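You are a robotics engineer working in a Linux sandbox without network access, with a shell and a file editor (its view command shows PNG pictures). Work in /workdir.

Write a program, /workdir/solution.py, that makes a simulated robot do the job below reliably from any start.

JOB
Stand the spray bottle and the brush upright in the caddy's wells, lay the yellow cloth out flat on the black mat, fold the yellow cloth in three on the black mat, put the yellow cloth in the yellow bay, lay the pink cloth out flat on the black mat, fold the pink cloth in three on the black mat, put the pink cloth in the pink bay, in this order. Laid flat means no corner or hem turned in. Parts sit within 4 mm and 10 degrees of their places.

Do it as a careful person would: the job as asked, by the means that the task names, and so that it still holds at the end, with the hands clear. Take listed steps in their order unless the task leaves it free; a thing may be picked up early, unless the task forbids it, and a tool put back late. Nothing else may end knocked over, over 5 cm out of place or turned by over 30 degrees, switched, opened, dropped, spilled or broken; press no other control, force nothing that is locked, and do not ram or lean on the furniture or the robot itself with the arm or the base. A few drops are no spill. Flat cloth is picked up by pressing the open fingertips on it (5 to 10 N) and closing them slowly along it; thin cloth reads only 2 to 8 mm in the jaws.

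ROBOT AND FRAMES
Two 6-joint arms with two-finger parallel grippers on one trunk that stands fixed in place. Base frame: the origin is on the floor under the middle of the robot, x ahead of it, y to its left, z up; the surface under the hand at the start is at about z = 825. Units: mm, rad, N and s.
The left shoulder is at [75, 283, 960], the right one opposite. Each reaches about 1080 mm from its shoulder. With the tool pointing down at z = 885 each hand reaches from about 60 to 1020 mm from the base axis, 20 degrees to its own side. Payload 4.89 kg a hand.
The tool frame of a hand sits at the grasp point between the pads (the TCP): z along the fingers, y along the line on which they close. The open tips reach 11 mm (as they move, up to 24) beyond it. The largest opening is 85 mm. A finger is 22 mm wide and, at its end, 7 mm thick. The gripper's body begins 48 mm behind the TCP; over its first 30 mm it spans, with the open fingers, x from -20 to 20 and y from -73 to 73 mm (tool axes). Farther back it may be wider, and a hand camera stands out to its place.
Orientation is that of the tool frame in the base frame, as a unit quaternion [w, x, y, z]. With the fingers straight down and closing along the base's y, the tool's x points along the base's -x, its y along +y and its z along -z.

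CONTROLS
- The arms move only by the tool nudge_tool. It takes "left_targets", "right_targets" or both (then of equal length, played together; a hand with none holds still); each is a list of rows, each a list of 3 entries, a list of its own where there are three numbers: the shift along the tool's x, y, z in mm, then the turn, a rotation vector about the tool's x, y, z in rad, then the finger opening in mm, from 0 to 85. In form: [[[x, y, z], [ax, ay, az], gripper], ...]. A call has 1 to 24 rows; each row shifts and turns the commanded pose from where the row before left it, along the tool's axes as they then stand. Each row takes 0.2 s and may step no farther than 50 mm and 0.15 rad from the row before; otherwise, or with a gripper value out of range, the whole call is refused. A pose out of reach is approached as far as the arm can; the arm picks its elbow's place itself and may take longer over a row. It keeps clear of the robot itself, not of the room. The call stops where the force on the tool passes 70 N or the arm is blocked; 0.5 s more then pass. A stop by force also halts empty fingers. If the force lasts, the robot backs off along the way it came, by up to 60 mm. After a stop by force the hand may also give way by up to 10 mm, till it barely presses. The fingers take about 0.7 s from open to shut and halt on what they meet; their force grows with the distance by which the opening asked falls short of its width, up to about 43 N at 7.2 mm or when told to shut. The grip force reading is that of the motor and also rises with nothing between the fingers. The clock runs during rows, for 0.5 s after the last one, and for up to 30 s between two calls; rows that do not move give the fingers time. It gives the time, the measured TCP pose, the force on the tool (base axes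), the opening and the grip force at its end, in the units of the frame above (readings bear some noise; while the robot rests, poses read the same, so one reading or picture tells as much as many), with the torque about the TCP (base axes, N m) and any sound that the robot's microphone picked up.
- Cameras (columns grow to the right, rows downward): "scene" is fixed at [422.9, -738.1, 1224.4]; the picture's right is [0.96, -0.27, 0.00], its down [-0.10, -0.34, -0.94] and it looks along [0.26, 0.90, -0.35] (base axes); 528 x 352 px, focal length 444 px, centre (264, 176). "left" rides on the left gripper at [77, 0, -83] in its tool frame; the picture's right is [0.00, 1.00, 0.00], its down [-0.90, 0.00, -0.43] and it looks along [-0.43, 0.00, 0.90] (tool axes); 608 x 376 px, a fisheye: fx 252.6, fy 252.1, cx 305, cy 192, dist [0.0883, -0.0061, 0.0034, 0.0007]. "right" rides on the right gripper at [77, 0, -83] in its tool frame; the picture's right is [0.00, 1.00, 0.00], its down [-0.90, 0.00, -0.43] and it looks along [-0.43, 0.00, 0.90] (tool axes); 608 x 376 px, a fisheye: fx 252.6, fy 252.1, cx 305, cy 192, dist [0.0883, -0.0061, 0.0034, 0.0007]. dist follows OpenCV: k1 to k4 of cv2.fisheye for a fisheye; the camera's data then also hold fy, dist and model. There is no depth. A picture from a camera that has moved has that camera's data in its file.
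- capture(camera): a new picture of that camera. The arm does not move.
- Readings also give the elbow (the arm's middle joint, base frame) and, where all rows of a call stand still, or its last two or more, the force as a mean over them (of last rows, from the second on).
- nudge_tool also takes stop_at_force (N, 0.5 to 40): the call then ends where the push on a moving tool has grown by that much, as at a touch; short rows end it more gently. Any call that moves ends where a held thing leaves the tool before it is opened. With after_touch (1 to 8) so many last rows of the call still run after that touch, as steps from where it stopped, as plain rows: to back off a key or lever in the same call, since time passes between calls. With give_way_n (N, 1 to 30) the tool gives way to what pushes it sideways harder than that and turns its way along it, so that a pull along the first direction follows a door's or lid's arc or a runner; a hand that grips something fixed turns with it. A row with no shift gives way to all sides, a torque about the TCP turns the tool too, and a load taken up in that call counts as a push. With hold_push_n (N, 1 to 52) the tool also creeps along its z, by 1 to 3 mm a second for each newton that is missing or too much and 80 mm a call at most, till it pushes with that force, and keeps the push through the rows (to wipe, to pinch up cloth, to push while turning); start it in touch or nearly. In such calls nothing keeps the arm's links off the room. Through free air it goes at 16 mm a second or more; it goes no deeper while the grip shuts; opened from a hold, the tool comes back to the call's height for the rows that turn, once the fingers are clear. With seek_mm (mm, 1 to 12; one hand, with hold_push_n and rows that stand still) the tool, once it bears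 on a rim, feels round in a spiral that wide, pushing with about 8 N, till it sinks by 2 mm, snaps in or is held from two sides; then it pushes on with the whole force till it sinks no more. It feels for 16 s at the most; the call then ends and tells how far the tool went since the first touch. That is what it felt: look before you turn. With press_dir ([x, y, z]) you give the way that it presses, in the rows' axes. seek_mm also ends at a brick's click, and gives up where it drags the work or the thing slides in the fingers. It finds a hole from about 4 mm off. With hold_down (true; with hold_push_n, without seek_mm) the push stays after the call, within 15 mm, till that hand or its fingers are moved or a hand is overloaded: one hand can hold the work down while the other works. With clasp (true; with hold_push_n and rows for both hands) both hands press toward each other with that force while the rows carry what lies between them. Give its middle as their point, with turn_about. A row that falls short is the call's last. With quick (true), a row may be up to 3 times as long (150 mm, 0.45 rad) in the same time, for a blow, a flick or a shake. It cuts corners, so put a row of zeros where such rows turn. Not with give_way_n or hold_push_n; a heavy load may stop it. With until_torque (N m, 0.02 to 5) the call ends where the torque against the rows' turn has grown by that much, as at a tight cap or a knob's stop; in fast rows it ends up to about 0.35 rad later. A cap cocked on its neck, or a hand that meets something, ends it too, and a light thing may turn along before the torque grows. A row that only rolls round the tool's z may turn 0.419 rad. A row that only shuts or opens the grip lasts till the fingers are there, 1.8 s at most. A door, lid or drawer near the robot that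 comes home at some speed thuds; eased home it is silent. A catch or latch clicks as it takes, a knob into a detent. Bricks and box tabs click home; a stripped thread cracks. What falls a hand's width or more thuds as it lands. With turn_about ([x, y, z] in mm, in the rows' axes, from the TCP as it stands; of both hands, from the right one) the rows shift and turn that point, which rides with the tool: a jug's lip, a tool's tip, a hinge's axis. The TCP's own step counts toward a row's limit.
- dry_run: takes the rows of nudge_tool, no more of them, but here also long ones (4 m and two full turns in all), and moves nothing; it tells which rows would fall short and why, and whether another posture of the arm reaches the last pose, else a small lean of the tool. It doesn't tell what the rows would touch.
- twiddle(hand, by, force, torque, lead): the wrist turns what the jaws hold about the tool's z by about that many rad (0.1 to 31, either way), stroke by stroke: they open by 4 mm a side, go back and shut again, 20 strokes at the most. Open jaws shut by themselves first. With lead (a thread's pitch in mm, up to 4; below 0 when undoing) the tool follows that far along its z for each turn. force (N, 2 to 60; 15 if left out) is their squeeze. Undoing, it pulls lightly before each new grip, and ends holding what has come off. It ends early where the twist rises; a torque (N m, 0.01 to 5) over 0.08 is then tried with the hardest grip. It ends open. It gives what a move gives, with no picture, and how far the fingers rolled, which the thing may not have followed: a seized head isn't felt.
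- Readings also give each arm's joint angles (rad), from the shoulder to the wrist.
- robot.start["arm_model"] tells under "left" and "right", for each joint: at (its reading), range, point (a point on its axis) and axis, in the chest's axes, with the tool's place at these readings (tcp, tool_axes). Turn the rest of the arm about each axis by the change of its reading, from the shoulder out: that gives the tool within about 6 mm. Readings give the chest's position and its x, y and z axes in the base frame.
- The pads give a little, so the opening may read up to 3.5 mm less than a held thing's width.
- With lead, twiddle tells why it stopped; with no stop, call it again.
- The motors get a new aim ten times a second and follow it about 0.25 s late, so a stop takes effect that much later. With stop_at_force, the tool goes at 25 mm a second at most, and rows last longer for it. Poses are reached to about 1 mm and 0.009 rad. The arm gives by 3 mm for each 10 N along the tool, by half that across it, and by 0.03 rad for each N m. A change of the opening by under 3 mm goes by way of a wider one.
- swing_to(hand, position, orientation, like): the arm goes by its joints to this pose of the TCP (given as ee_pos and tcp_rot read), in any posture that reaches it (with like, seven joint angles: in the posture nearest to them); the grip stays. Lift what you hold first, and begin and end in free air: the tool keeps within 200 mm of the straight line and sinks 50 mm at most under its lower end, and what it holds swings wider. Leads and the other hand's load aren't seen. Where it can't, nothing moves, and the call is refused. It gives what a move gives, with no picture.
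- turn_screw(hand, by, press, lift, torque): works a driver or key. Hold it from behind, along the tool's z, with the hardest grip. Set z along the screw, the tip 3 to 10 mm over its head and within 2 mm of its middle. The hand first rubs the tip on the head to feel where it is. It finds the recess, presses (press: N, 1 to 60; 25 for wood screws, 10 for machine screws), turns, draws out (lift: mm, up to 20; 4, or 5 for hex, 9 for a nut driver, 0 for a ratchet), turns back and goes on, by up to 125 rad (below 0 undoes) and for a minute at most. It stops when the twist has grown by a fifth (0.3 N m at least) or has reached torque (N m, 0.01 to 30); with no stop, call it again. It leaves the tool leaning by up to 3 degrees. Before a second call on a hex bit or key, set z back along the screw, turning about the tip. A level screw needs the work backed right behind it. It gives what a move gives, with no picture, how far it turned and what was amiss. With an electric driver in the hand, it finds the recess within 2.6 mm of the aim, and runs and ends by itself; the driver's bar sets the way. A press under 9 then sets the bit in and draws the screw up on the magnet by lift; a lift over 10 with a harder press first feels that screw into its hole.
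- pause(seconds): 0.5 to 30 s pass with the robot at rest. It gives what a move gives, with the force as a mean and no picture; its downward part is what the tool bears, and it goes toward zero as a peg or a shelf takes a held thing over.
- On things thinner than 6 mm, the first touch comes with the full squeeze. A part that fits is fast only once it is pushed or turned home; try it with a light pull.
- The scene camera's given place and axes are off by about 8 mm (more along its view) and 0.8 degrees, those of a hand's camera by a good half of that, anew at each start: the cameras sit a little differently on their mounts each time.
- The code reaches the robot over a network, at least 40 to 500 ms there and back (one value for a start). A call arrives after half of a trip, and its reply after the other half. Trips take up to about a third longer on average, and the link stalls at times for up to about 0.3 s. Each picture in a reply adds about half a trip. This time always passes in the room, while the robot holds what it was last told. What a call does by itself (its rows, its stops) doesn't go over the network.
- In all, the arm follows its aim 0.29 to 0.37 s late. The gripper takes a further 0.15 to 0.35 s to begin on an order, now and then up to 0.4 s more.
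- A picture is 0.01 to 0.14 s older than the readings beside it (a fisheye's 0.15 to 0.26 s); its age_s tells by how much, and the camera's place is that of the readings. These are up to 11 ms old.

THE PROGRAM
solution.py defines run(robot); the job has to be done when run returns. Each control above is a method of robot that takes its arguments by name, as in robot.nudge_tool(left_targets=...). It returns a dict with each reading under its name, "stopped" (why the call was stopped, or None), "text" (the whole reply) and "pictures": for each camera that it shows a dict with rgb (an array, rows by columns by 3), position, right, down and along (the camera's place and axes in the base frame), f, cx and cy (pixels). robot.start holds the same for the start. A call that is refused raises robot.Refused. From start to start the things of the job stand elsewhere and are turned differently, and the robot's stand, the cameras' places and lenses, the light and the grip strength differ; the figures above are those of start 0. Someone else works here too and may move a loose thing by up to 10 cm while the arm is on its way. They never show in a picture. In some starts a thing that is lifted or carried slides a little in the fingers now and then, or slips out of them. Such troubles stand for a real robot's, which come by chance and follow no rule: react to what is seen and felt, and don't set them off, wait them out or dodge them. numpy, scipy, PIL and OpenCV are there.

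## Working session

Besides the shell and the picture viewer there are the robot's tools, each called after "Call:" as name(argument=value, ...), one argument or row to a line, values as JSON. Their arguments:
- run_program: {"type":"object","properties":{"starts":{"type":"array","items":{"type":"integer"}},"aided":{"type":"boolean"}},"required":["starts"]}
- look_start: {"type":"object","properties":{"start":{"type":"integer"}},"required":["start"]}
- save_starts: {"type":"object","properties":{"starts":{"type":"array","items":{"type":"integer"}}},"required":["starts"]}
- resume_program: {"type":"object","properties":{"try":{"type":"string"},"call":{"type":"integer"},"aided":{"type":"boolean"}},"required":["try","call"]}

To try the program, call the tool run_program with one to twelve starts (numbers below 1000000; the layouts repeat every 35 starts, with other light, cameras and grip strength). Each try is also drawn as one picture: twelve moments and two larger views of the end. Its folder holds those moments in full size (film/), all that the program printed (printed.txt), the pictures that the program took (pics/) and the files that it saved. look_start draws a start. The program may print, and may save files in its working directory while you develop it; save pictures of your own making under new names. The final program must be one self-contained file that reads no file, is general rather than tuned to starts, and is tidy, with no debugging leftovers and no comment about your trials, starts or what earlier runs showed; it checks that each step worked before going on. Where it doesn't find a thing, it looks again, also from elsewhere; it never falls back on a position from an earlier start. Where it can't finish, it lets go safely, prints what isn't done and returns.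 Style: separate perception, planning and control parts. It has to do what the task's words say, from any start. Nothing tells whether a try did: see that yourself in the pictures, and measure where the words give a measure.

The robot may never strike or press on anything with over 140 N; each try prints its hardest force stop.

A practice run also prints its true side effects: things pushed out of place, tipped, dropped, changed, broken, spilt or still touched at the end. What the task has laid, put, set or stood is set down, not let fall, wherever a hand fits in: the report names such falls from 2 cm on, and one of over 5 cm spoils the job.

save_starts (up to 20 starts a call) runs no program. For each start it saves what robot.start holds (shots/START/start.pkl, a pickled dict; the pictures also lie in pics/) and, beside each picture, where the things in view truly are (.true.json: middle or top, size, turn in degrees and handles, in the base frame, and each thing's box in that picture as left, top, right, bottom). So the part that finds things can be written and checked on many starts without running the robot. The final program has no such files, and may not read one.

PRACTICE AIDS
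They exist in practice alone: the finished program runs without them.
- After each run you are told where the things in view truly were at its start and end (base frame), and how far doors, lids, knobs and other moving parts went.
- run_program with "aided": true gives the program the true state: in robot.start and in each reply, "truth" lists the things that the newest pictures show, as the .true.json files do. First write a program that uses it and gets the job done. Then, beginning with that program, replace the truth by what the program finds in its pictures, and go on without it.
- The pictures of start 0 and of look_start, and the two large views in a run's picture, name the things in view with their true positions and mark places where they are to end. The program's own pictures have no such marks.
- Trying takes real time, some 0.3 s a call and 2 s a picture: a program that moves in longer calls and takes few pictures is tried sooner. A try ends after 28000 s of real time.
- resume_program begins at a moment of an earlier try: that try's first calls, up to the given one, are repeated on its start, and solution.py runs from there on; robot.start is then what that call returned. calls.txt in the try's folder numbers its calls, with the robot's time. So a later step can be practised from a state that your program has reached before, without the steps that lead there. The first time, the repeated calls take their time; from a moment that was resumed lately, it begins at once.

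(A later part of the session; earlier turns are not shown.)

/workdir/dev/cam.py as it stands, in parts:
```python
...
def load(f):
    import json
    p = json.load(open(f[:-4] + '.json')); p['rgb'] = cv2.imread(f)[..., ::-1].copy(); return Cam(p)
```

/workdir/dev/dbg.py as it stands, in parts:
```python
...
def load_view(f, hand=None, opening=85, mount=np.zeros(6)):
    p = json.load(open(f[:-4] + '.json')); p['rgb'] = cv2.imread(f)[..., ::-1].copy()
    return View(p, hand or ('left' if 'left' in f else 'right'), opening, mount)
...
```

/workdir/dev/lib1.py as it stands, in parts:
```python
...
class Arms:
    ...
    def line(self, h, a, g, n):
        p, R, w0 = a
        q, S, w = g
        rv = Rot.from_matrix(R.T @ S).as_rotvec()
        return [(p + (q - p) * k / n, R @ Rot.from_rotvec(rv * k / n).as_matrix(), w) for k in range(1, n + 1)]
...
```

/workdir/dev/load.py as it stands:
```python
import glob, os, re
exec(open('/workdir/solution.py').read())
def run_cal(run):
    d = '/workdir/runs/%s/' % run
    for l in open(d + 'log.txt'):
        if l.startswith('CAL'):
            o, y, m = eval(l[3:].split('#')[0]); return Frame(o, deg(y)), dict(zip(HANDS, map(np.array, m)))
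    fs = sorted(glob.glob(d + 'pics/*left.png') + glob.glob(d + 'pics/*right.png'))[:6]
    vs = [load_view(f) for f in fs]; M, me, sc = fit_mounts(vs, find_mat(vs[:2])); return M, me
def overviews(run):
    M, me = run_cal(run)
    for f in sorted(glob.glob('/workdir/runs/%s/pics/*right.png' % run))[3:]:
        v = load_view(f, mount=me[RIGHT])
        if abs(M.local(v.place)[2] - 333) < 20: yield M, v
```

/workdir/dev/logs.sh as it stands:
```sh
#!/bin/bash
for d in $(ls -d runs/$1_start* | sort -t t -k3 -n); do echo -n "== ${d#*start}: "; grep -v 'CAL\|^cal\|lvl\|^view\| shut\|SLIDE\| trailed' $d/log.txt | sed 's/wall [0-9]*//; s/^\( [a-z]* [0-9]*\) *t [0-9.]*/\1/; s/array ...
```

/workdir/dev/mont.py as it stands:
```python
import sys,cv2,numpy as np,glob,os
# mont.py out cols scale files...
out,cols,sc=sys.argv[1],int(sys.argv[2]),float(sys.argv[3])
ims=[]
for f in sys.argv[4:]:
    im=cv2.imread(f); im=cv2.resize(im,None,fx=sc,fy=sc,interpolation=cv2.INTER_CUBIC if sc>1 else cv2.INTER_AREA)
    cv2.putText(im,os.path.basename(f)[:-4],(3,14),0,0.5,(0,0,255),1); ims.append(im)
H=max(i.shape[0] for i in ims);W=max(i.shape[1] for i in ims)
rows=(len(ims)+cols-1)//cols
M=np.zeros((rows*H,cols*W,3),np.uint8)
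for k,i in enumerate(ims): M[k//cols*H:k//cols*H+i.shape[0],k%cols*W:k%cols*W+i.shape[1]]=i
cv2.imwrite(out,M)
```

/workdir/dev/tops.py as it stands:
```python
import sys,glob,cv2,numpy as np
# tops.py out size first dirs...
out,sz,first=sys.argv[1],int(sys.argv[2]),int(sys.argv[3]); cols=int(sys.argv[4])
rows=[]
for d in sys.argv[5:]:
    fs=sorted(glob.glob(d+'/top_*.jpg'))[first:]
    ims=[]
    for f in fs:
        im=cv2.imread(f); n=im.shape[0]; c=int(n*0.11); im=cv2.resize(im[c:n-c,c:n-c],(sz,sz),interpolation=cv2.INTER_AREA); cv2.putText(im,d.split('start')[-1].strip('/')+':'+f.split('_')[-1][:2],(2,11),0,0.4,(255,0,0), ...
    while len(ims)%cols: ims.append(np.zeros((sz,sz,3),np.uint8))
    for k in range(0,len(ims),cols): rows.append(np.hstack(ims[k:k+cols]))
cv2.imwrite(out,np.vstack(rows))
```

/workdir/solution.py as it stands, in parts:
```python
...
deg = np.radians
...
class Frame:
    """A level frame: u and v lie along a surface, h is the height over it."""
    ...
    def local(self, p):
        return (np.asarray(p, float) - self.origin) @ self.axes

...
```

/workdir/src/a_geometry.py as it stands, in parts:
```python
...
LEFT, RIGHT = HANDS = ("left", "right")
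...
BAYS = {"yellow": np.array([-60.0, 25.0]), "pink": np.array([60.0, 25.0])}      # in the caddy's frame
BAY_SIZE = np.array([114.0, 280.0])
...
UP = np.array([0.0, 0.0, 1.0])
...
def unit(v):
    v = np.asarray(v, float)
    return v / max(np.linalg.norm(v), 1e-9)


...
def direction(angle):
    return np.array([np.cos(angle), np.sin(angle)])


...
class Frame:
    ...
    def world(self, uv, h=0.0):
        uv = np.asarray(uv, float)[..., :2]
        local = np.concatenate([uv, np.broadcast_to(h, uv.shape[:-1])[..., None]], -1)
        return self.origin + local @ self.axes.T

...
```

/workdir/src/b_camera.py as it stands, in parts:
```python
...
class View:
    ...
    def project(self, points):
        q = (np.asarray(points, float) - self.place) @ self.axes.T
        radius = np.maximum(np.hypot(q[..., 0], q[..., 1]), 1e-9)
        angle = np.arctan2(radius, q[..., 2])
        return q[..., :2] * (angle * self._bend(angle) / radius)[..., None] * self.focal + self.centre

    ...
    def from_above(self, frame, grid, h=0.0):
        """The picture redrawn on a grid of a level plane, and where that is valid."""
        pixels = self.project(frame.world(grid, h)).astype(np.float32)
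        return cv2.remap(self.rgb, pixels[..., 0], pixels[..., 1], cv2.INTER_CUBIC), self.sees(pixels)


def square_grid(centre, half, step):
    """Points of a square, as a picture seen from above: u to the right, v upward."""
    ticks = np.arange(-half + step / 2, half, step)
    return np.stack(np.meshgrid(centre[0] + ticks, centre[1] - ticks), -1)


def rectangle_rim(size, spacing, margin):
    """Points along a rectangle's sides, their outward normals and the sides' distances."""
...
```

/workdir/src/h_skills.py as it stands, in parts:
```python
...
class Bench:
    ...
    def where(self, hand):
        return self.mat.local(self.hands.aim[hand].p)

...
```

```bash
cd /workdir && dev/logs.sh 015 110
```

```text
== 7: VARIANT -15 yellow;ONE [-73 272] 0.64 0.0; pinched l w2.4 ;SECOND [0 49] 0.68 [-1 -0] QP 0.0; pinched r w2.8 ; taut 234 l w2.4 r w2.8 ;HEM [(([-113, 120]), (0.69)), (([13, 1]), (0.9))] [0 1] PP; pinched l w2.3 r w2.2 ; taut 190 l w2.3 r w2.2 ;HEM [(([-93, 113]), (0.72)), (([98, 90]), (0.76))] [0 1] PP; pinched l w3.0 r w2.8 ; taut 197 l w3.0 r w2.8 ;HEM [(([-95, 114]), (0.83)), (([-94, -60]), (0.97))] [-1 -0] PP; pinched l w2.8 r w3.0 ; taut 207 l w2.8 r w2.2 ;HEM [(([-115, 94]), (0.88)), (([55, 99]), (0.79))] [0 1] PP; pinched l w2.4 r w2.6 ; taut 188 l w2.4 r w2.6 ;FAILED the yellow cloth would not lie flat;end t 242.1 ;
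== 42: VARIANT 15 yellow;ONE [-74 272] 0.63 0.0; pinched l w2.5 ;SECOND [-74 62] 0.71 [0 1] PP 0.0; !! GAP 2 t 92.4; !! GAP 1 t 96.1; pinched r w3.7 ; !! GAP 6 t 97.4; taut 215 l w2.5 r w3.0 ;HEM [(([-95, 121]), (0.92)), (([101, 108]), (0.74))] [0 1] QQ; pinched l w2.5 r w2.8 ; taut 206 l w2.5 r w3.2 ;HEM [(([-109, 110]), (0.85)), (([-16, -58]), (0.91))] [-1 -0] QQ; pinched l w2.2 r w2.0 ; taut 168 l w2.2 r w2.0 ;BOX [-14 -8] [232 238] 1.9 [3, 20, 12, 5] [66, 20, 92, 60] 15.6;BOX [-7 -8] [233 239] -0.2 [-4, 24, 1, 11] [61, 17, 62, 61] 18.3;BOX [-12 -2] [237 243] 2.1 [-4, 13, 8, 3] [0, 21, 42, 76] 11.3;ONE [-107 97] 0.76 0.0; pinched l w2.4 ;SECOND [40 87] 0.62 [0 1] QQ 0.0; pinched r w3.4 ; taut 152 l w2.4 r w3.4 ;FAILED the yellow cloth would not lie flat;end t 315.0 ;
== 77: VARIANT -15 yellow;ONE [-76 281] 0.59 0.0; pinched l w2.5 ;SECOND [16 24] 0.87 [-1 -0] PP 0.0; pinched r w2.8 ; taut 248 l w2.5 r w2.8 ;HEM [(([-63, 32]), (0.68)), (([-117, -118]), (0.93))] [0 1] PP; !! GAP 7 t 111.3; !! GAP 5 t 115.0; pinched l w2.1 r w2.3 ; !! GAP -9 t 116.8; !! GAP 1 t 121.6; taut 162 l w2.1 r w2.3 ; !! GAP 6 t 123.3; !! GAP 6 t 127.2; !! GAP 8 t 128.6; !! GAP 7 t 130.3; !! GAP 8 t 133.8; !! GAP 8 t 134.9;HEM [(([-97, -2]), (0.75)), (([47, -8]), (0.92))] [-1 -0] PQ; !! GAP 2 t 144.2; !! GAP 4 t 147.8; pinched l w4.0 r w1.7 ; !! GAP -2 t 148.9; !! SHORT stopped in row 11 (right hand): the held thing left the tool; the commanded pose is now the measured;stopped in row 11 (right hand): the held thing left the tool; the commanded pose is now the measured one; taut 114 l w4.0 r w0.4 ; !! GAP -8 t 151.7; !! GAP -4 t 155.8; !! GAP -4 t 156.7; !! GAP -2 t 158.0; !! GAP -8 t 159.8; !! GAP -10 t 163.3;ONE [98 22] 0.82 0.0; pinched l w3.2 ;FAILED the yellow cloth would not lie flat;end t 240.4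 ;
== 112: VARIANT 15 yellow;ONE [-73 272] 0.63 0.0; pinched l w2.8 ;ONE [-11 45] 0.76 0.0; pinched l w11.5 ;SECOND [-26 52] 0.98 [-1 -0] QQ 0.0; pinched r w2.9 ; taut 208 l w3.0 r w2.9 ;HEM [(([-103, -121]), (0.78)), (([45, -11]), (0.96))] [-1 -0] QQ; !! GAP -9 t 179.1; !! GAP -9 t 182.8; pinched l w2.8 r w2.1 ; !! GAP -2 t 184.0; taut 167 l w3.1 r w2.1 ;BOX [-3 0] [244 231] -0.4 [4, 15, 33, -5] [72, 10, 0, 90] 24.2;BOX [-2 -1] [237 237] 0.3 [-4, 16, 32, 2] [55, 8, 0, 92] 22.7;BOX [-2 -0] [244 238] 1.1 [-1, 17, 35, -1] [59, 0, 0, 98] 24.8;HEM [(([-108, 96]), (0.98)), (([-105, -99]), (0.59))] [-1 -0] QQ; pinched l w2.2 r w2.5 ; taut 167 l w2.2 r w2.5 ;FAILED the yellow cloth would not lie flat;end t 259.9 ;
== 147: VARIANT 15 yellow;ONE [-73 272] 0.63 0.0; pinched l w2.8 ;SECOND [57 99] 0.6 [0 1] PQ 0.0; pinched r w3.7 ; taut 175 l w2.8 r w3.7 ;HEM [(([-98, 112]), (0.87)), (([-45, -64]), (0.96))] [-1 -0] QQ; pinched l w2.8 r w2.7 ; taut 151 l w2.8 r w2.7 ; !! GAP 9 t 121.6; !! GAP 9 t 123.1;BOX [-7 6] [237 244] 1.9 [-1, 4, 23, 2] [66, 91, 27, 95] 25.5;BOX [-8 5] [243 247] 2.1 [3, 1, 23, 1] [61, 87, 23, 97] 28.1;BOX [-8 3] [242 246] 2.5 [1, 1, 22, 2] [52, 92, 55, 96] 28.0;BOX [6 6] [233 236] 1.3 [-8, 2, 6, 5] [54, 90, 47, 93] 14.0;BOX [5 6] [243 246] 2.1 [-1, 1, 15, 2] [65, 92, 19, 95] 22.3;HEM [(([-101, 100]), (0.94)), (([-100, -96]), (0.65))] [-1 -0] QQ; pinched l w2.1 r w3.2 ; taut 166 l w2.1 r w3.2 ; !! SHORT stopped in row 3 (left hand): the held thing left the tool; the commanded pose is now the measured o;stopped in row 3 (left hand): the held thing left the tool; the commanded pose is now the measured one;BOX [1 0] [244 243] -1.8 [1, 21, 7, 3] [92, 93, 64, 94] 19.8;BOX [4 2] [247 244] -0.5 [1, 1, 8, 0] [88, 70, 69, 97] 5.9;FLAT t 234.6 ; pinched l w2.5 r w2.5 ; flipped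 l w2.5 r w2.5 ;FOLDED [40 0] [168 247] -1.9 6.4; pinched l w2.3 r w2.3 ; flipped l w2.3 r w2.3 ;FOLDED [1 1] [84 254] -2.3 3.8;STRIP on; pinched l w2.4 r w3.5 ;STRIP scoop; pinched l w4.0 r w6.3 ; over l w4.0 r w5.9 ;end t 361.7 ;
== 182: VARIANT -15 pink;ONE [-73 272] 0.63 0.0; pinched l w3.0 ;SECOND [-72 38] 0.92 [0 1] PP 0.0; pinched r w2.1 ; taut 248 l w3.0 r w2.1 ;HEM [(([-11, -31]), (0.98)), (([132, 90]), (0.86))] [-1 -0] PQ; !! GAP 9 t 125.6; !! GAP 9 t 131.1; !! GAP 9 t 132.4; pinched l w2.3 r w2.1 ; taut 189 l w2.3 r w2.1 ;HEM [(([-99, 94]), (0.97)), (([68, 59]), (0.81))] [0 1] PP; pinched l w1.9 r w3.0 ; taut 200 l w1.9 r w3.0 ;HEM [(([-99, 112]), (0.94)), (([101, 104]), (0.93))] [0 1] PP; pinched l w1.9 r w2.4 ; taut 214 l w1.9 r w2.4 ;BOX [-1 24] [241 234] -5.1 [1, 26, 5, 5] [93, 10, 82, 49] 22.0;BOX [-1 13] [247 244] -5.1 [-1, 34, 4, 3] [96, 8, 83, 79] 28.8;BOX [-1 13] [246 243] -5.5 [-1, 32, 4, 1] [94, 11, 87, 84] 25.5;FAILED the yellow cloth would not lie flat;end t 252.5 ;
== 217: VARIANT 15 yellow;ONE [-76 281] 0.59 0.0; pinched l w2.5 ;SECOND [-51 24] 0.66 [-1 -0] PQ 0.0; pinched r w2.6 ; taut 247 l w2.5 r w2.6 ;HEM [(([35, 14]), (0.96)), (([-101, -125]), (0.88))] [0 1] PQ; !! GAP 7 t 117.5; !! GAP 5 t 121.1; pinched l w2.2 r w1.6 ; taut 191 l w2.2 r w1.6 ;BOX [6 11] [246 243] 0.8 [40, 2, 11, 6] [11, 97, 26, 94] 36.8;BOX [6 14] [246 246] 0.1 [39, 0, 14, 2] [11, 98, 35, 85] 35.8;BOX [13 23] [245 239] 0.9 [33, 2, 9, 8] [21, 93, 29, 90] 32.6;ONE [-89 111] 0.9 0.0; pinched l w2.4 ;FAILED the yellow cloth would not lie flat;end t 245.2 ;
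== 252: VARIANT -15 yellow;ONE [-73 271] 0.63 0.0; pinched l w2.4 ;ONE [-43 19] 0.94 0.0; pinched l w2.7 ;SECOND [3 23] 0.68 [0 1] PP 0.0; pinched r w2.5 ; taut 248 l w2.7 r w2.5 ;HEM [(([-103, 112]), (0.58)), (([4, 35]), (0.89))] [-1 -0] PP; !! GAP 9 t 200.9; !! GAP 10 t 204.4; pinched l w2.5 r w2.1 ; !! GAP -31 t 206.2; !! SHORT None ('left', ([656, 14, 1087]), 45, ([653.33, 14.76, 1086.54]), 41) ('right', ([569, -74, 1087]), 4; !! GAP -18 t 208.9; taut 117 l w2.5 r w2.1 ; !! GAP -32 t 210.0; !! GAP -37 t 213.5; !! GAP -38 t 214.4; !! GAP -37 t 215.7; !! GAP -40 t 217.3; !! SHORT None ('right', ([427, 74, 837]), 43, ([430.63, 71.11, 844.57]), 40) 0]]; !! GAP -24 t 220.8; !! SHORT None ('right', ([431, 71, 890]), 40, ([423.42, 79.8 , 887.9 ]), 42) 1, -0.0001, 1.0]]; !! GAP -11 t 222.1; !! SHORT None ('right', ([364, -220, 1027]), 42, ([422.79, 80.69, 949.2 ]), 42) 0]]; !! GAP -15 t 223.3; !! GAP -17 t 224.2; !! SHORT None ('left', ([529, 135, 830]), 41, ([523.86, 142.15, 843.82]), 41) 0]]; !! GAP -12 t 225.0; !! GAP -12 t 225.9; !! GAP -9 t 226.8;FAILED the yellow cloth would not lie flat;end t 231.5 ;
== 287: VARIANT 15 yellow;ONE [-73 273] 0.64 0.0; pinched l w2.4 ;ONE [29 238] 0.3 0.0; pinched l w2.2 ;ONE [-10 245] 0.53 0.0; pinched l w2.9 ;SECOND [31 104] 0.8 [0 1] QQ 0.0; pinched r w2.9 ; !! GAP 4 t 204.2; taut 135 l w2.9 r w2.9 ; !! GAP 9 t 209.3; !! GAP -6 t 213.1; !! GAP -6 t 214.5; !! GAP 7 t 216.2;HEM [(([-90, 108]), (0.84)), (([84, 111]), (0.73))] [0 1] QQ; pinched l w3.0 r w1.8 ; taut 151 l w3.0 r w1.8 ; !! GAP 5 t 242.1; !! GAP 7 t 243.5;FAILED the yellow cloth would not lie flat;end t 253.1 ;
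== 322: VARIANT 15 yellow;ONE [-73 272] 0.62 0.0; pinched l w2.4 ;ONE [17 236] 0.73 0.0; pinched l w2.5 ;ONE [20 235] 0.93 0.0; pinched l w2.7 ;FAILED the yellow cloth would not lie flat;end t 263.5 ;
== 357: VARIANT 15 yellow;ONE [-73 271] 0.65 0.0; pinched l w2.4 ;SECOND [-15 95] 0.75 [-1 -0] QQ 14.0; pinched r w2.3 ; taut 152 l w2.4 r w2.3 ; !! GAP 10 t 88.7; !! GAP 8 t 90.1;HEM [(([-101, -102]), (0.91)), (([56, -69]), (0.85))] [-1 -0] QQ; !! GAP 8 t 106.9; !! GAP 9 t 110.5; pinched l w2.0 r w2.4 ; !! GAP -4 t 111.8; !! GAP 7 t 115.5; taut 154 l w2.0 r w2.4 ;HEM [(([-115, 97]), (0.95)), (([-109, -95]), (0.78))] [-1 -0] QQ; pinched l w1.8 r w2.3 ; taut 159 l w1.8 r w2.3 ;BOX [-8 -2] [244 244] 1.7 [2, 4, 29, 2] [93, 93, 1, 95] 21.3;BOX [-8 -1] [246 247] 1.7 [2, 1, 29, 1] [92, 96, 3, 96] 22.8;BOX [-8 -1] [246 247] 1.7 [2, 1, 30, 1] [93, 98, 3, 96] 23.1;HEM [(([-117, 94]), (0.96)), (([-110, -101]), (0.92))] [-1 -0] QQ; pinched l w2.2 r w2.2 ; taut 161 l w2.2 r w2.2 ;BOX [-2 -9] [244 244] -2.1 [3, 3, 9, 1] [92, 91, 51, 97] 10.5;BOX [-3 -3] [247 247] 0.3 [2, 3, 11, 4] [96, 90, 4, 98] 9.3;BOX [-3 -2] [247 247] 0.1 [2, 3, 12, 2] [97, 92, 3, 98] 9.9;FAILED the yellow cloth would not lie flat;end t 252.0 ;
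== 392: VARIANT 15 yellow;ONE [-74 272] 0.61 0.0; pinched l w2.4 ;SECOND [-48 48] 0.79 [0 1] PQ 0.0; pinched r w2.6 ; taut 209 l w2.4 r w2.0 ;HEM [(([-119, 109]), (0.95)), (([-17, -41]), (0.64))] [-1 -0] QQ; pinched l w2.5 r w2.9 ; taut 151 l w2.5 r w2.9 ; !! GAP 9 t 134.5; !! GAP 8 t 135.8;HEM [(([-99, 103]), (0.93)), (([66, 106]), (0.83))] [0 1] QQ; !! GAP 7 t 151.8; !! GAP 8 t 155.3; pinched l w1.6 r w2.3 ; !! GAP 6 t 156.4; taut 173 l w1.6 r w2.3 ;BOX [2 -2] [246 242] 2.1 [6, 45, 1, 1] [63, 34, 75, 95] 32.2;BOX [-2 -13] [239 237] -0.3 [9, 5, 6, -7] [78, 66, 90, 83] 15.5;BOX [-0 -15] [245 244] 0.0 [3, 13, 1, 0] [77, 79, 94, 92] 20.3;BOX [-1 -19] [245 246] -1.3 [5, 3, 2, -2] [78, 75, 91, 93] 12.4;BOX [-1 -18] [246 245] -1.0 [2, 5, 1, 0] [80, 81, 90, 91] 12.2;BOX [-1 -19] [246 246] -1.3 [3, 2, 1, -1] [85, 73, 87, 95] 8.0;BOX [-1 -18] [247 246] -1.2 [3, 2, 2, 0] [86, 74, 91, 94] 8.5;FAILED the yellow cloth would not lie flat;end t 251.5 ;
```

```bash
cd /workdir && python3 dev/tops.py /tmp/a.jpg 210 1 9 runs/015_start{7,42,77,112,147,182} && python3 dev/tops.py /tmp/b.jpg 210 1 9 runs/015_start{217,252,287,322,357,392}; python3 -c "
import cv2
for f in 'ab': print(cv2.imread('/tmp/%s.jpg'%f).shape)"
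```

```text
(2310, 1890, 3)
(2520, 1890, 3)
```

View /tmp/a.jpg

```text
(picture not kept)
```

View /tmp/b.jpg

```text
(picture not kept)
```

```bash
cd /workdir && ls runs/015_start147 && python3 dev/mont.py /tmp/a.jpg 6 1 $(ls runs/015_start147/s*.jpg | tail -18) && cp runs/015_start147/bay.jpg /tmp/b.jpg; ls shots | wc -l; ls shots/7 shots/7/pics; cat shots/7/pics/*left*.true.json | head -c 1500
```

```text
bay.jpg
calls.txt
film
film.png
follow.txt
log.txt
pics
printed.txt
s01_l_off.jpg
s02_r_off.jpg
s03_l_off.jpg
s04_r_off.jpg
s05_l_off.jpg
s06_r_off.jpg
s07_l_off.jpg
s08_r_off.jpg
s09_l_off.jpg
s10_r_off.jpg
s11_l_on.jpg
s12_r_on.jpg
s13_l_off.jpg
s14_r_off.jpg
s15_l_scoop.jpg
s16_r_scoop.jpg
s17_l_carry.jpg
s18_r_carry.jpg
s19_l_off.jpg
s20_r_off.jpg
solution.py
top_01.jpg
top_02.jpg
top_03.jpg
top_04.jpg
top_05.jpg
top_06.jpg
top_07.jpg
top_08.jpg
top_09.jpg
top_10.jpg
top_11.jpg
top_12.jpg
top_13.jpg
top_14.jpg
top_15.jpg
top_16.jpg
top_17.jpg
top_18.jpg
35
shots/7:
pics
start.pkl

shots/7/pics:
000_left.json
000_left.png
000_left.true.json
000_right.json
000_right.png
000_right.true.json
000_scene.json
000_scene.png
000_scene.true.json
{"time_s": 0.0, "things": [{"name": "screen spray bottle", "centre": [775.0, 413.0, 882.0], "size": [34.0, 34.0, 114.0], "yaw": -171.0, "tilt": 0, "foot_top_z": [825.0, 939.0], "box": [347, 217, 376, 271]}, {"name": "dusting brush", "centre": [800.0, 310.0, 867.0], "size": [19.0, 19.0, 85.0], "yaw": -35.0, "tilt": 0, "foot_top_z": [825.0, 910.0], "box": [297, 233, 307, 270]}, {"name": "yellow cloth", "centre": [748.0, 250.0, 841.0], "corners": [[829.0, 225.0, 836.0], [697.0, 320.0, 829.0], [656.0, 303.0, 826.0], [767.0, 170.0, 833.0]], "top_z": 874.0, "box": [227, 166, 309, 252]}, {"name": "black mat", "top": [541.0, 42.0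, 827.0], "size": [306.0, 306.0], "yaw": -135.0}, {"name": "yellow bay", "top": [749.0, -93.0, 829.0], "size": [114.0, 280.0], "yaw": -45.0}, {"name": "pink cloth", "centre": [907.0, 97.0, 846.0], "corners": [[930.0, 22.0, 837.0], [989.0, 149.0, 836.0], [838.0, 167.0, 826.0], [826.0, 101.0, 838.0]], "top_z": 885.0, "box": [196, 250, 247, 305]}, {"name": "pink bay", "top": [834.0, -177.0, 829.0], "size": [114.0, 280.0], "yaw": -45.0}, {"name": "cleaning caddy", "centre": [774.0, -152.0, 841.0], "size": [244.0, 338.0, 32.0], "yaw": -45.0, "tilt": 0, "foot_top_z": [825.0, 857.0], "box": [39, 117, 184, 300]}, {"name": "folded blue t-shirt", "centre": [572.0, 528.0, 771.0], "size": [215.0, 244.0, 21.0], "yaw": -44.0, "tilt": 0, "foot_top_z": [761.0, 781.0], "box": [344, 31, 483, 185]}, {"name": "folded blue t-shirt", "centre": [567.0, 528.0, 750.0], "size": [215.0
```

View /tmp/a.jpg

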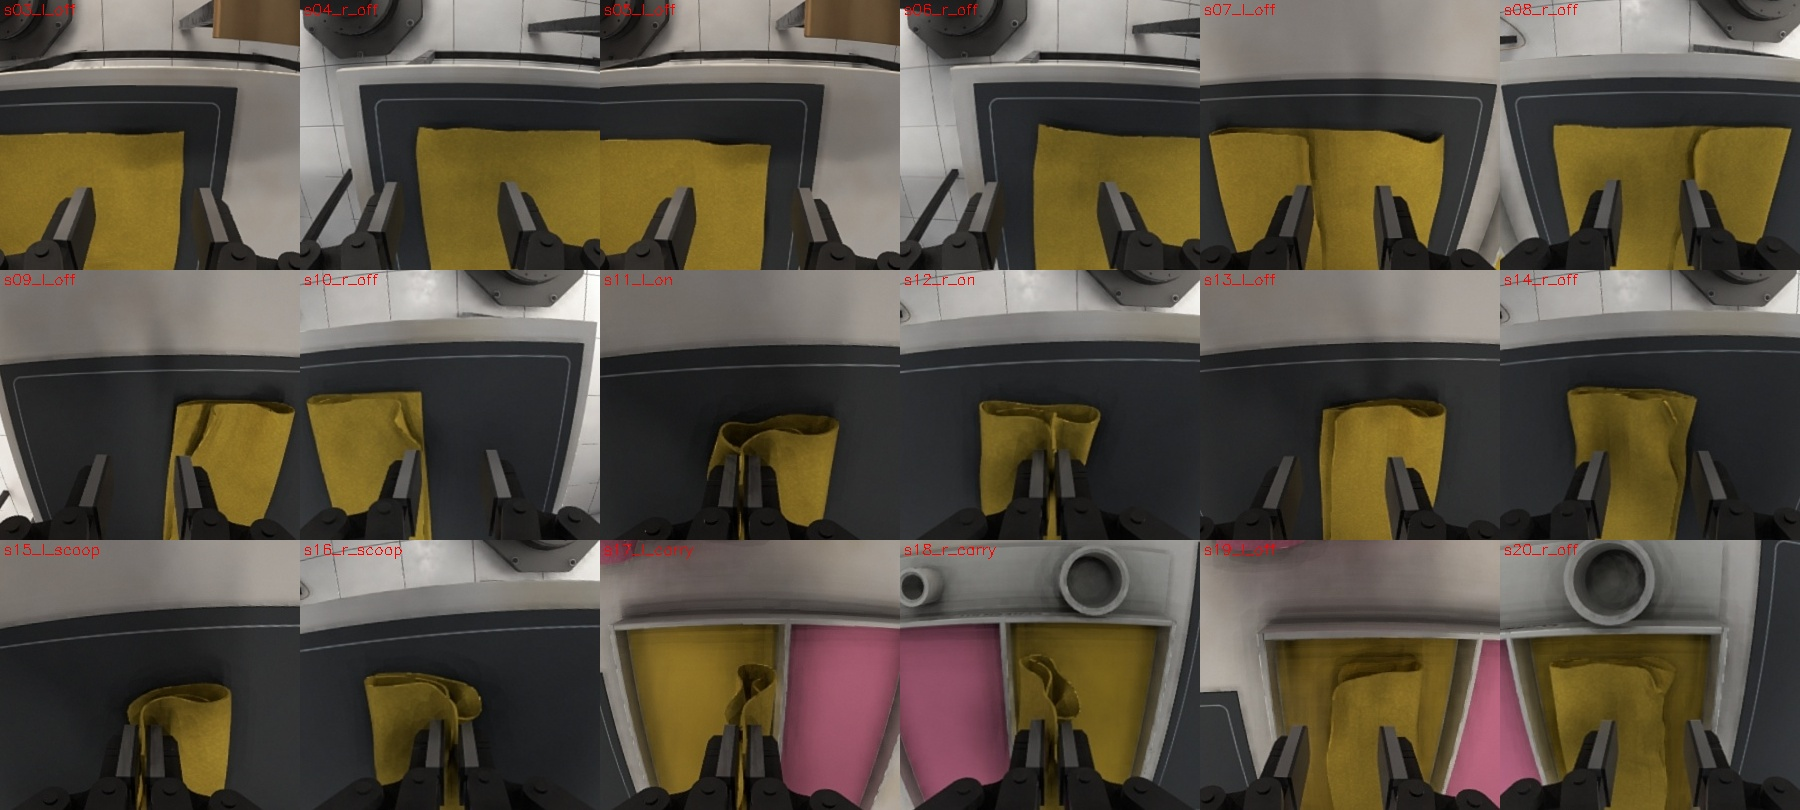

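View /workdir/runs/015_start147/film.png

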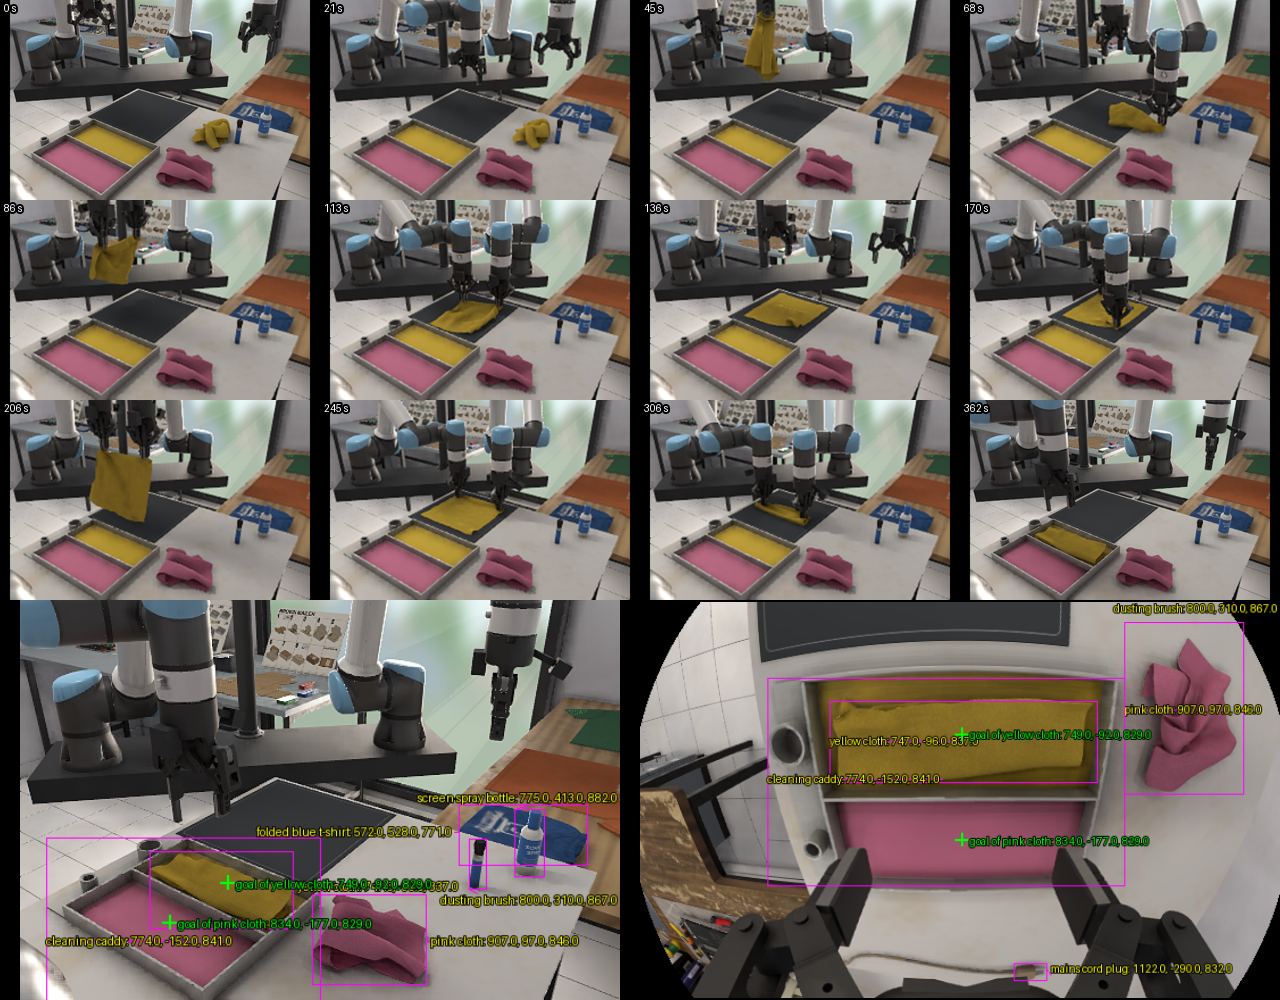

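```bash
cd /workdir && python3 - <<'E'
import json,glob,numpy as np,cv2
exec(open('solution.py').read())
ims=[]
for s in range(35):
    T={}
    for c in ('scene','left','right'):
        for t in json.load(open(f'shots/{s}/pics/000_{c}.true.json'))['things']:
            T.setdefault(t['name'],t)
            if c=='left' and t['name'] in('screen spray bottle','dusting brush') and len(ims)<24:
                b=t['box']; cx,cy=(b[0]+b[2])//2,(b[1]+b[3])//2
                im=cv2.copyMakeBorder(cv2.imread(f'shots/{s}/pics/000_left.png'),50,50,50,50,0)[cy+10:cy+90,cx+10:cx+90]
                ims.append(cv2.resize(im,None,fx=2.5,fy=2.5,interpolation=cv2.INTER_CUBIC))
    M=Frame(T['black mat']['top'],deg(-45))
    f=lambda n:M.local(T[n].get('centre',T[n].get('top')))[:2].round().astype(int).tolist() if n in T else None
    print(s,T['black mat']['top'][:2],'bottle',f('screen spray bottle'),'brush',f('dusting brush'),'y',f('yellow cloth'),'p',f('pink cloth'),'caddy',f('cleaning caddy'),T['cleaning caddy']['yaw'])
cv2.imwrite('/tmp/a.png',np.vstack([np.hstack(ims[k:k+8]) for k in range(0,24,8)]))
E
```

```text
0 [541.0, 42.0] bottle [-117, 218] brush [-72, 366] y [-1, 293] p [214, 357] caddy [302, 28] -45.0
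1 [541.0, 42.0] bottle [34, 199] brush [-107, 205] y [-1, 293] p [216, 341] caddy [302, 28] -45.0
2 [541.0, 42.0] bottle [-64, 202] brush [-9, 402] y [-1, 293] p [260, 319] caddy [302, 28] -45.0
3 [541.0, 42.0] bottle [-57, 205] brush [4, 365] y [-1, 293] p [208, 320] caddy [302, 28] -45.0
4 [541.0, 42.0] bottle [-144, 198] brush [8, 202] y [-1, 293] p [212, 291] caddy [302, 28] -45.0
5 [541.0, 42.0] bottle [54, 194] brush [-130, 320] y [-1, 293] p [209, 284] caddy [302, 28] -45.0
6 [541.0, 42.0] bottle [-53, 206] brush [-132, 218] y [-1, 293] p [203, 337] caddy [302, 28] -45.0
7 [541.0, 42.0] bottle [-97, 428] brush [-6, 373] y [-1, 293] p [220, 298] caddy [302, 28] -45.0
8 [541.0, 42.0] bottle [-57, 222] brush [-2, 390] y [-1, 293] p [230, 351] caddy [302, 28] -45.0
9 [541.0, 42.0] bottle [35, 203] brush [-103, 240] y [-1, 293] p [233, 284] caddy [302, 28] -45.0
10 [541.0, 42.0] bottle [-111, 227] brush [9, 398] y [-1, 293] p [250, 302] caddy [302, 28] -45.0
11 [576.0, 6.0] bottle [-141, 227] brush [-78, 361] y [-1, 295] p [231, 338] caddy [302, 29] -45.0
12 [576.0, 77.0] bottle [-91, 221] brush [-132, 276] y [-1, 295] p [245, 313] caddy [303, 28] -45.0
13 [541.0, 42.0] bottle [-105, 223] brush [27, 409] y [-1, 293] p [226, 325] caddy [302, 28] -45.0
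14 [541.0, 42.0] bottle [-49, 173] brush [-132, 311] y [-1, 293] p [225, 341] caddy [302, 28] -45.0
15 [541.0, 42.0] bottle [-13, 374] brush [-72, 361] y [-1, 293] p [229, 368] caddy [302, 28] -45.0
16 [576.0, 77.0] bottle [-78, 194] brush [-132, 283] y [0, 294] p [206, 359] caddy [303, 28] -45.0
17 [541.0, 42.0] bottle [-115, 197] brush [-94, 343] y [-1, 293] p [236, 358] caddy [302, 28] -45.0
18 [541.0, 42.0] bottle [-40, 207] brush [20, 191] y [-1, 293] p [224, 356] caddy [302, 28] -45.0
19 [541.0, 42.0] bottle [-132, 209] brush [-137, 290] y [-1, 293] p [223, 353] caddy [302, 28] -45.0Traceback (most recent call last):
  File "<stdin>", line 15, in <module>
KeyError: 'cleaning caddy'
```

View /tmp/a.png

```text
The path /tmp/a.png does not exist. Please provide a valid path.
```

```bash
cd /workdir && python3 - <<'E'
import json,glob,numpy as np,cv2
exec(open('solution.py').read())
ims=[]
for s in range(35):
    T={}
    for c in ('scene','left','right'):
        for t in json.load(open(f'shots/{s}/pics/000_{c}.true.json'))['things']:
            T.setdefault(t['name'],t)
            if c=='left' and t['name'] in('screen spray bottle','dusting brush') and len(ims)<24:
                b=t['box']; cx,cy=(b[0]+b[2])//2,(b[1]+b[3])//2
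                im=cv2.copyMakeBorder(cv2.imread(f'shots/{s}/pics/000_left.png'),50,50,50,50,0)[cy+10:cy+90,cx+10:cx+90]
                ims.append(cv2.resize(im,None,fx=2.5,fy=2.5,interpolation=cv2.INTER_CUBIC))
    M=Frame(T['black mat']['top'],deg(-45))
    f=lambda n:M.local(T[n].get('centre',T[n].get('top')))[:2].round().astype(int).tolist() if n in T else None
    if s>19: print(s,T['black mat']['top'][:2],'bottle',f('screen spray bottle'),'brush',f('dusting brush'),'p',f('pink cloth'),'caddy',f('cleaning caddy'))
cv2.imwrite('/tmp/a.png',np.vstack([np.hstack(ims[k:k+8]) for k in range(0,24,8)]))
E
python3 dev/mont.py /tmp/b.png 3 1 $(ls runs/015_start147/pics/*_left.png | head -4) $(ls runs/015_start147/pics/*_right.png | head -2)
```

```text
20 [541.0, 42.0] bottle [-49, 194] brush [-95, 341] p [214, 296] caddy None
21 [541.0, 42.0] bottle [-119, 201] brush [-110, 291] p [230, 320] caddy [302, 28]
22 [541.0, 42.0] bottle [-112, 211] brush [-54, 181] p [226, 315] caddy [302, 28]
23 [541.0, 42.0] bottle [44, 214] brush [-121, 269] p [221, 354] caddy [302, 28]
24 [576.0, 77.0] bottle [-28, 441] brush [-121, 252] p [207, 325] caddy [303, 28]
25 [541.0, 42.0] bottle [-83, 199] brush [-129, 328] p [245, 366] caddy None
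26 [541.0, 42.0] bottle [-62, 205] brush [15, 391] p [206, 322] caddy [302, 28]
27 [541.0, 42.0] bottle [-116, 216] brush [-50, 197] p [228, 337] caddy [302, 28]
28 [612.0, 42.0] bottle [-76, 214] brush [-130, 246] p [193, 326] caddy None
29 [541.0, 42.0] bottle [-62, 216] brush [-115, 283] p [201, 303] caddy [302, 28]
30 [541.0, 42.0] bottle [-88, 204] brush [-35, 213] p [218, 265] caddy [302, 28]
31 [576.0, 77.0] bottle [-89, 219] brush [-40, 374] p [205, 352] caddy None
32 [541.0, 42.0] bottle [-67, 218] brush [-20, 201] p [224, 327] caddy [302, 28]
33 [541.0, 42.0] bottle [-76, 202] brush [-116, 300] p [227, 342] caddy [302, 28]
34 [541.0, 42.0] bottle [-85, 212] brush [-92, 345] p [223, 276] caddy [302, 28]
```

View /tmp/a.png

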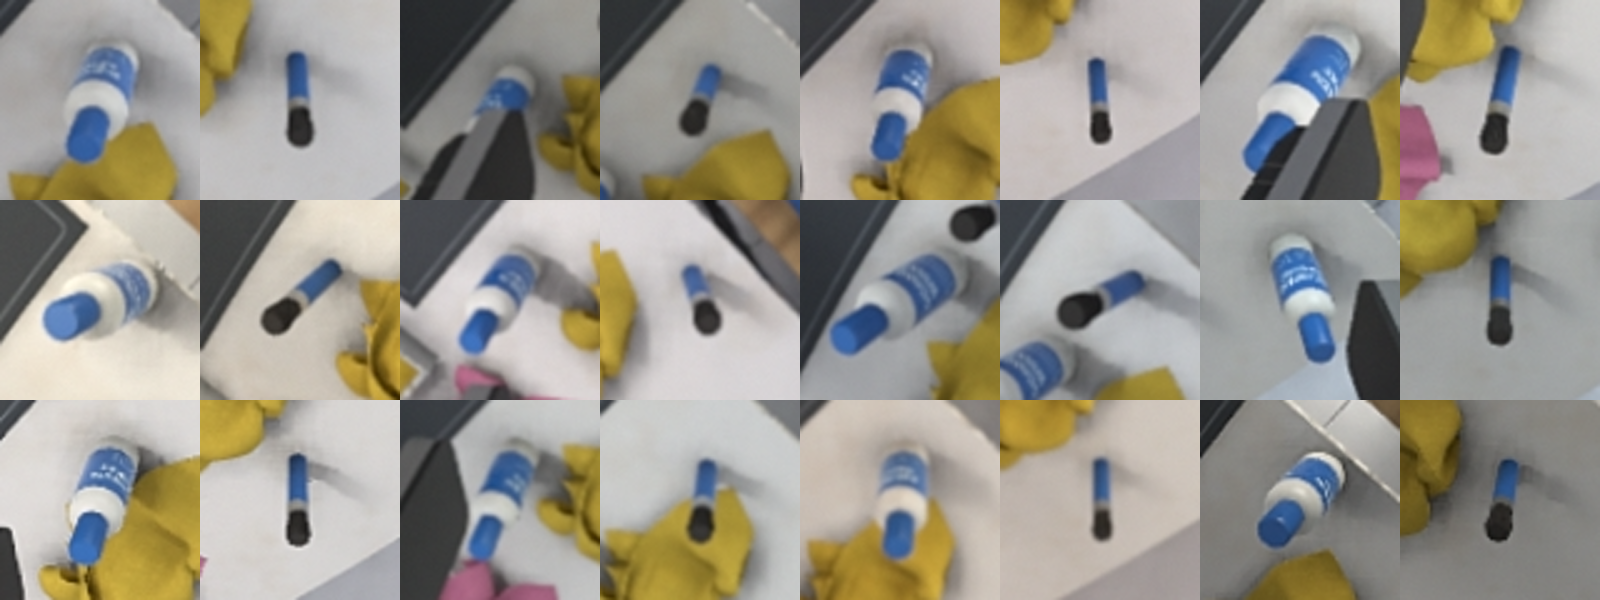

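View /tmp/b.png

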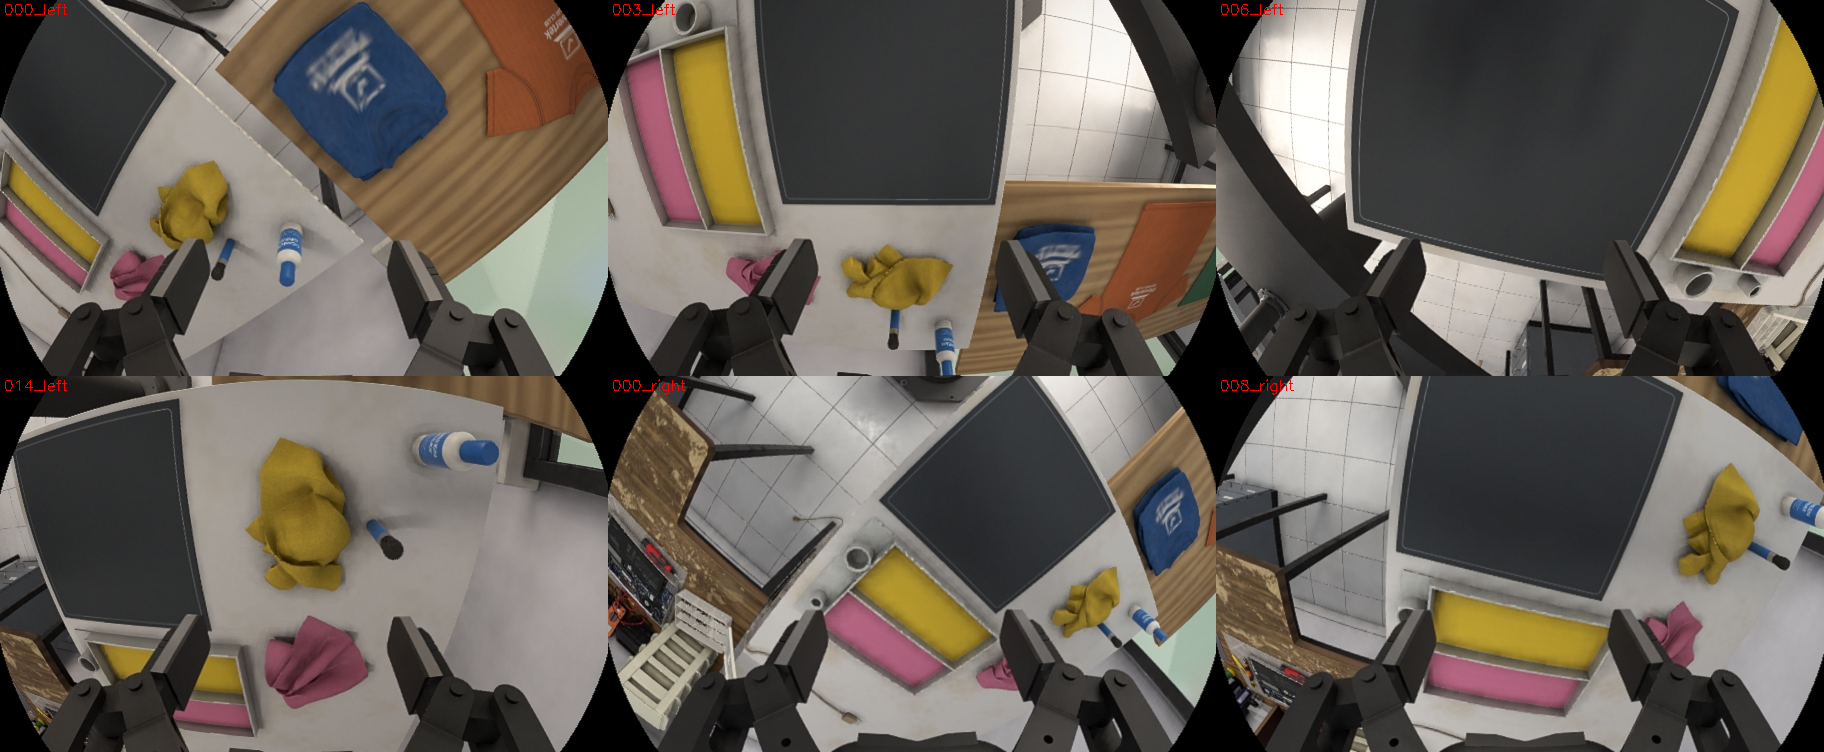

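```bash
cd /workdir && cat > /tmp/m.py <<'E'
exec(open('/workdir/dev/load.py').read())
rows=[]
for run in ('015_start147','015_start357'):
    M,me=run_cal(run)
    f=sorted(glob.glob('runs/%s/pics/*left.png'%run))[3]; v=load_view(f,mount=me[LEFT])
    ims=[]
    for foot,rf in (((775,413,825),lambda h:np.where(h<82,17,10)),((800,310,825),lambda h:np.where(h<63,7,9.5))):
        foot=np.array(foot,float); t=np.r_[unit((v.place-foot)[:2]),0]; s=np.cross(UP,t)
        print(v.place-foot)
        for front in (0,1):
            hh,ss=np.meshgrid(np.arange(135,-15,-.25),np.arange(-25,25,.25),indexing='ij')
            d=np.sqrt(np.maximum(rf(hh)**2-ss**2,0))*front
            px=v.project(foot+hh[...,None]*UP+ss[...,None]*s+d[...,None]*t).astype(np.float32)
            im=cv2.remap(v.rgb,px[...,0],px[...,1],cv2.INTER_CUBIC)[...,::-1].copy()
            for h in range(0,130,10): cv2.line(im,(0,(135-h)*4),(12,(135-h)*4),(0,0,255)); cv2.putText(im,str(h),(14,(135-h)*4+4),0,.35,(0,0,255))
            for x in range(-20,21,10): cv2.line(im,(100+4*x,590),(100+4*x,600),(0,0,255))
            ims.append(im)
    rows+=ims
cv2.imwrite('/tmp/a.png',np.hstack(rows))
M,me=run_cal('015_start147')
C=Frame(M.world((302,27.6),2),deg(-45))
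fs=sorted(glob.glob('runs/015_start147/pics/*right.png'))
ims=[]
for f,h,c,half,st in ((fs[-1],28,(0,0),190,.5),(fs[-1],0,(0,0),190,.5)):
    v=load_view(f,mount=me[RIGHT]); print(C.local(v.place))
    g=square_grid(c,half,st); im=v.from_above(C,g,h)[0][...,::-1].copy()
    px=lambda p:(int((p[0]-g[0,0,0])/st),int((g[0,0,1]-p[1])/st))
    for b in BAYS.values():
        for p in rectangle_rim(BAY_SIZE,10,0)[0]: cv2.circle(im,px(b+p),1,(255,0,0))
    for w,r in(((-60,-144),19),((60,-144),10.5)):
        for a in np.arange(0,6.28,.4): cv2.circle(im,px(np.array(w)+r*direction(a)),0,(0,0,255))
    ims.append(im)
cv2.imwrite('/tmp/b.png',np.hstack(ims))
E
python3 /tmp/m.py
```

```text
[ -84.81 -102.34  283.91]
[-109.81    0.66  283.91]
[ -92.18 -104.34  289.47]
[-117.18   -1.34  289.47]
[-102.87   23.46  256.75]
[-102.87   23.46  256.75]
```

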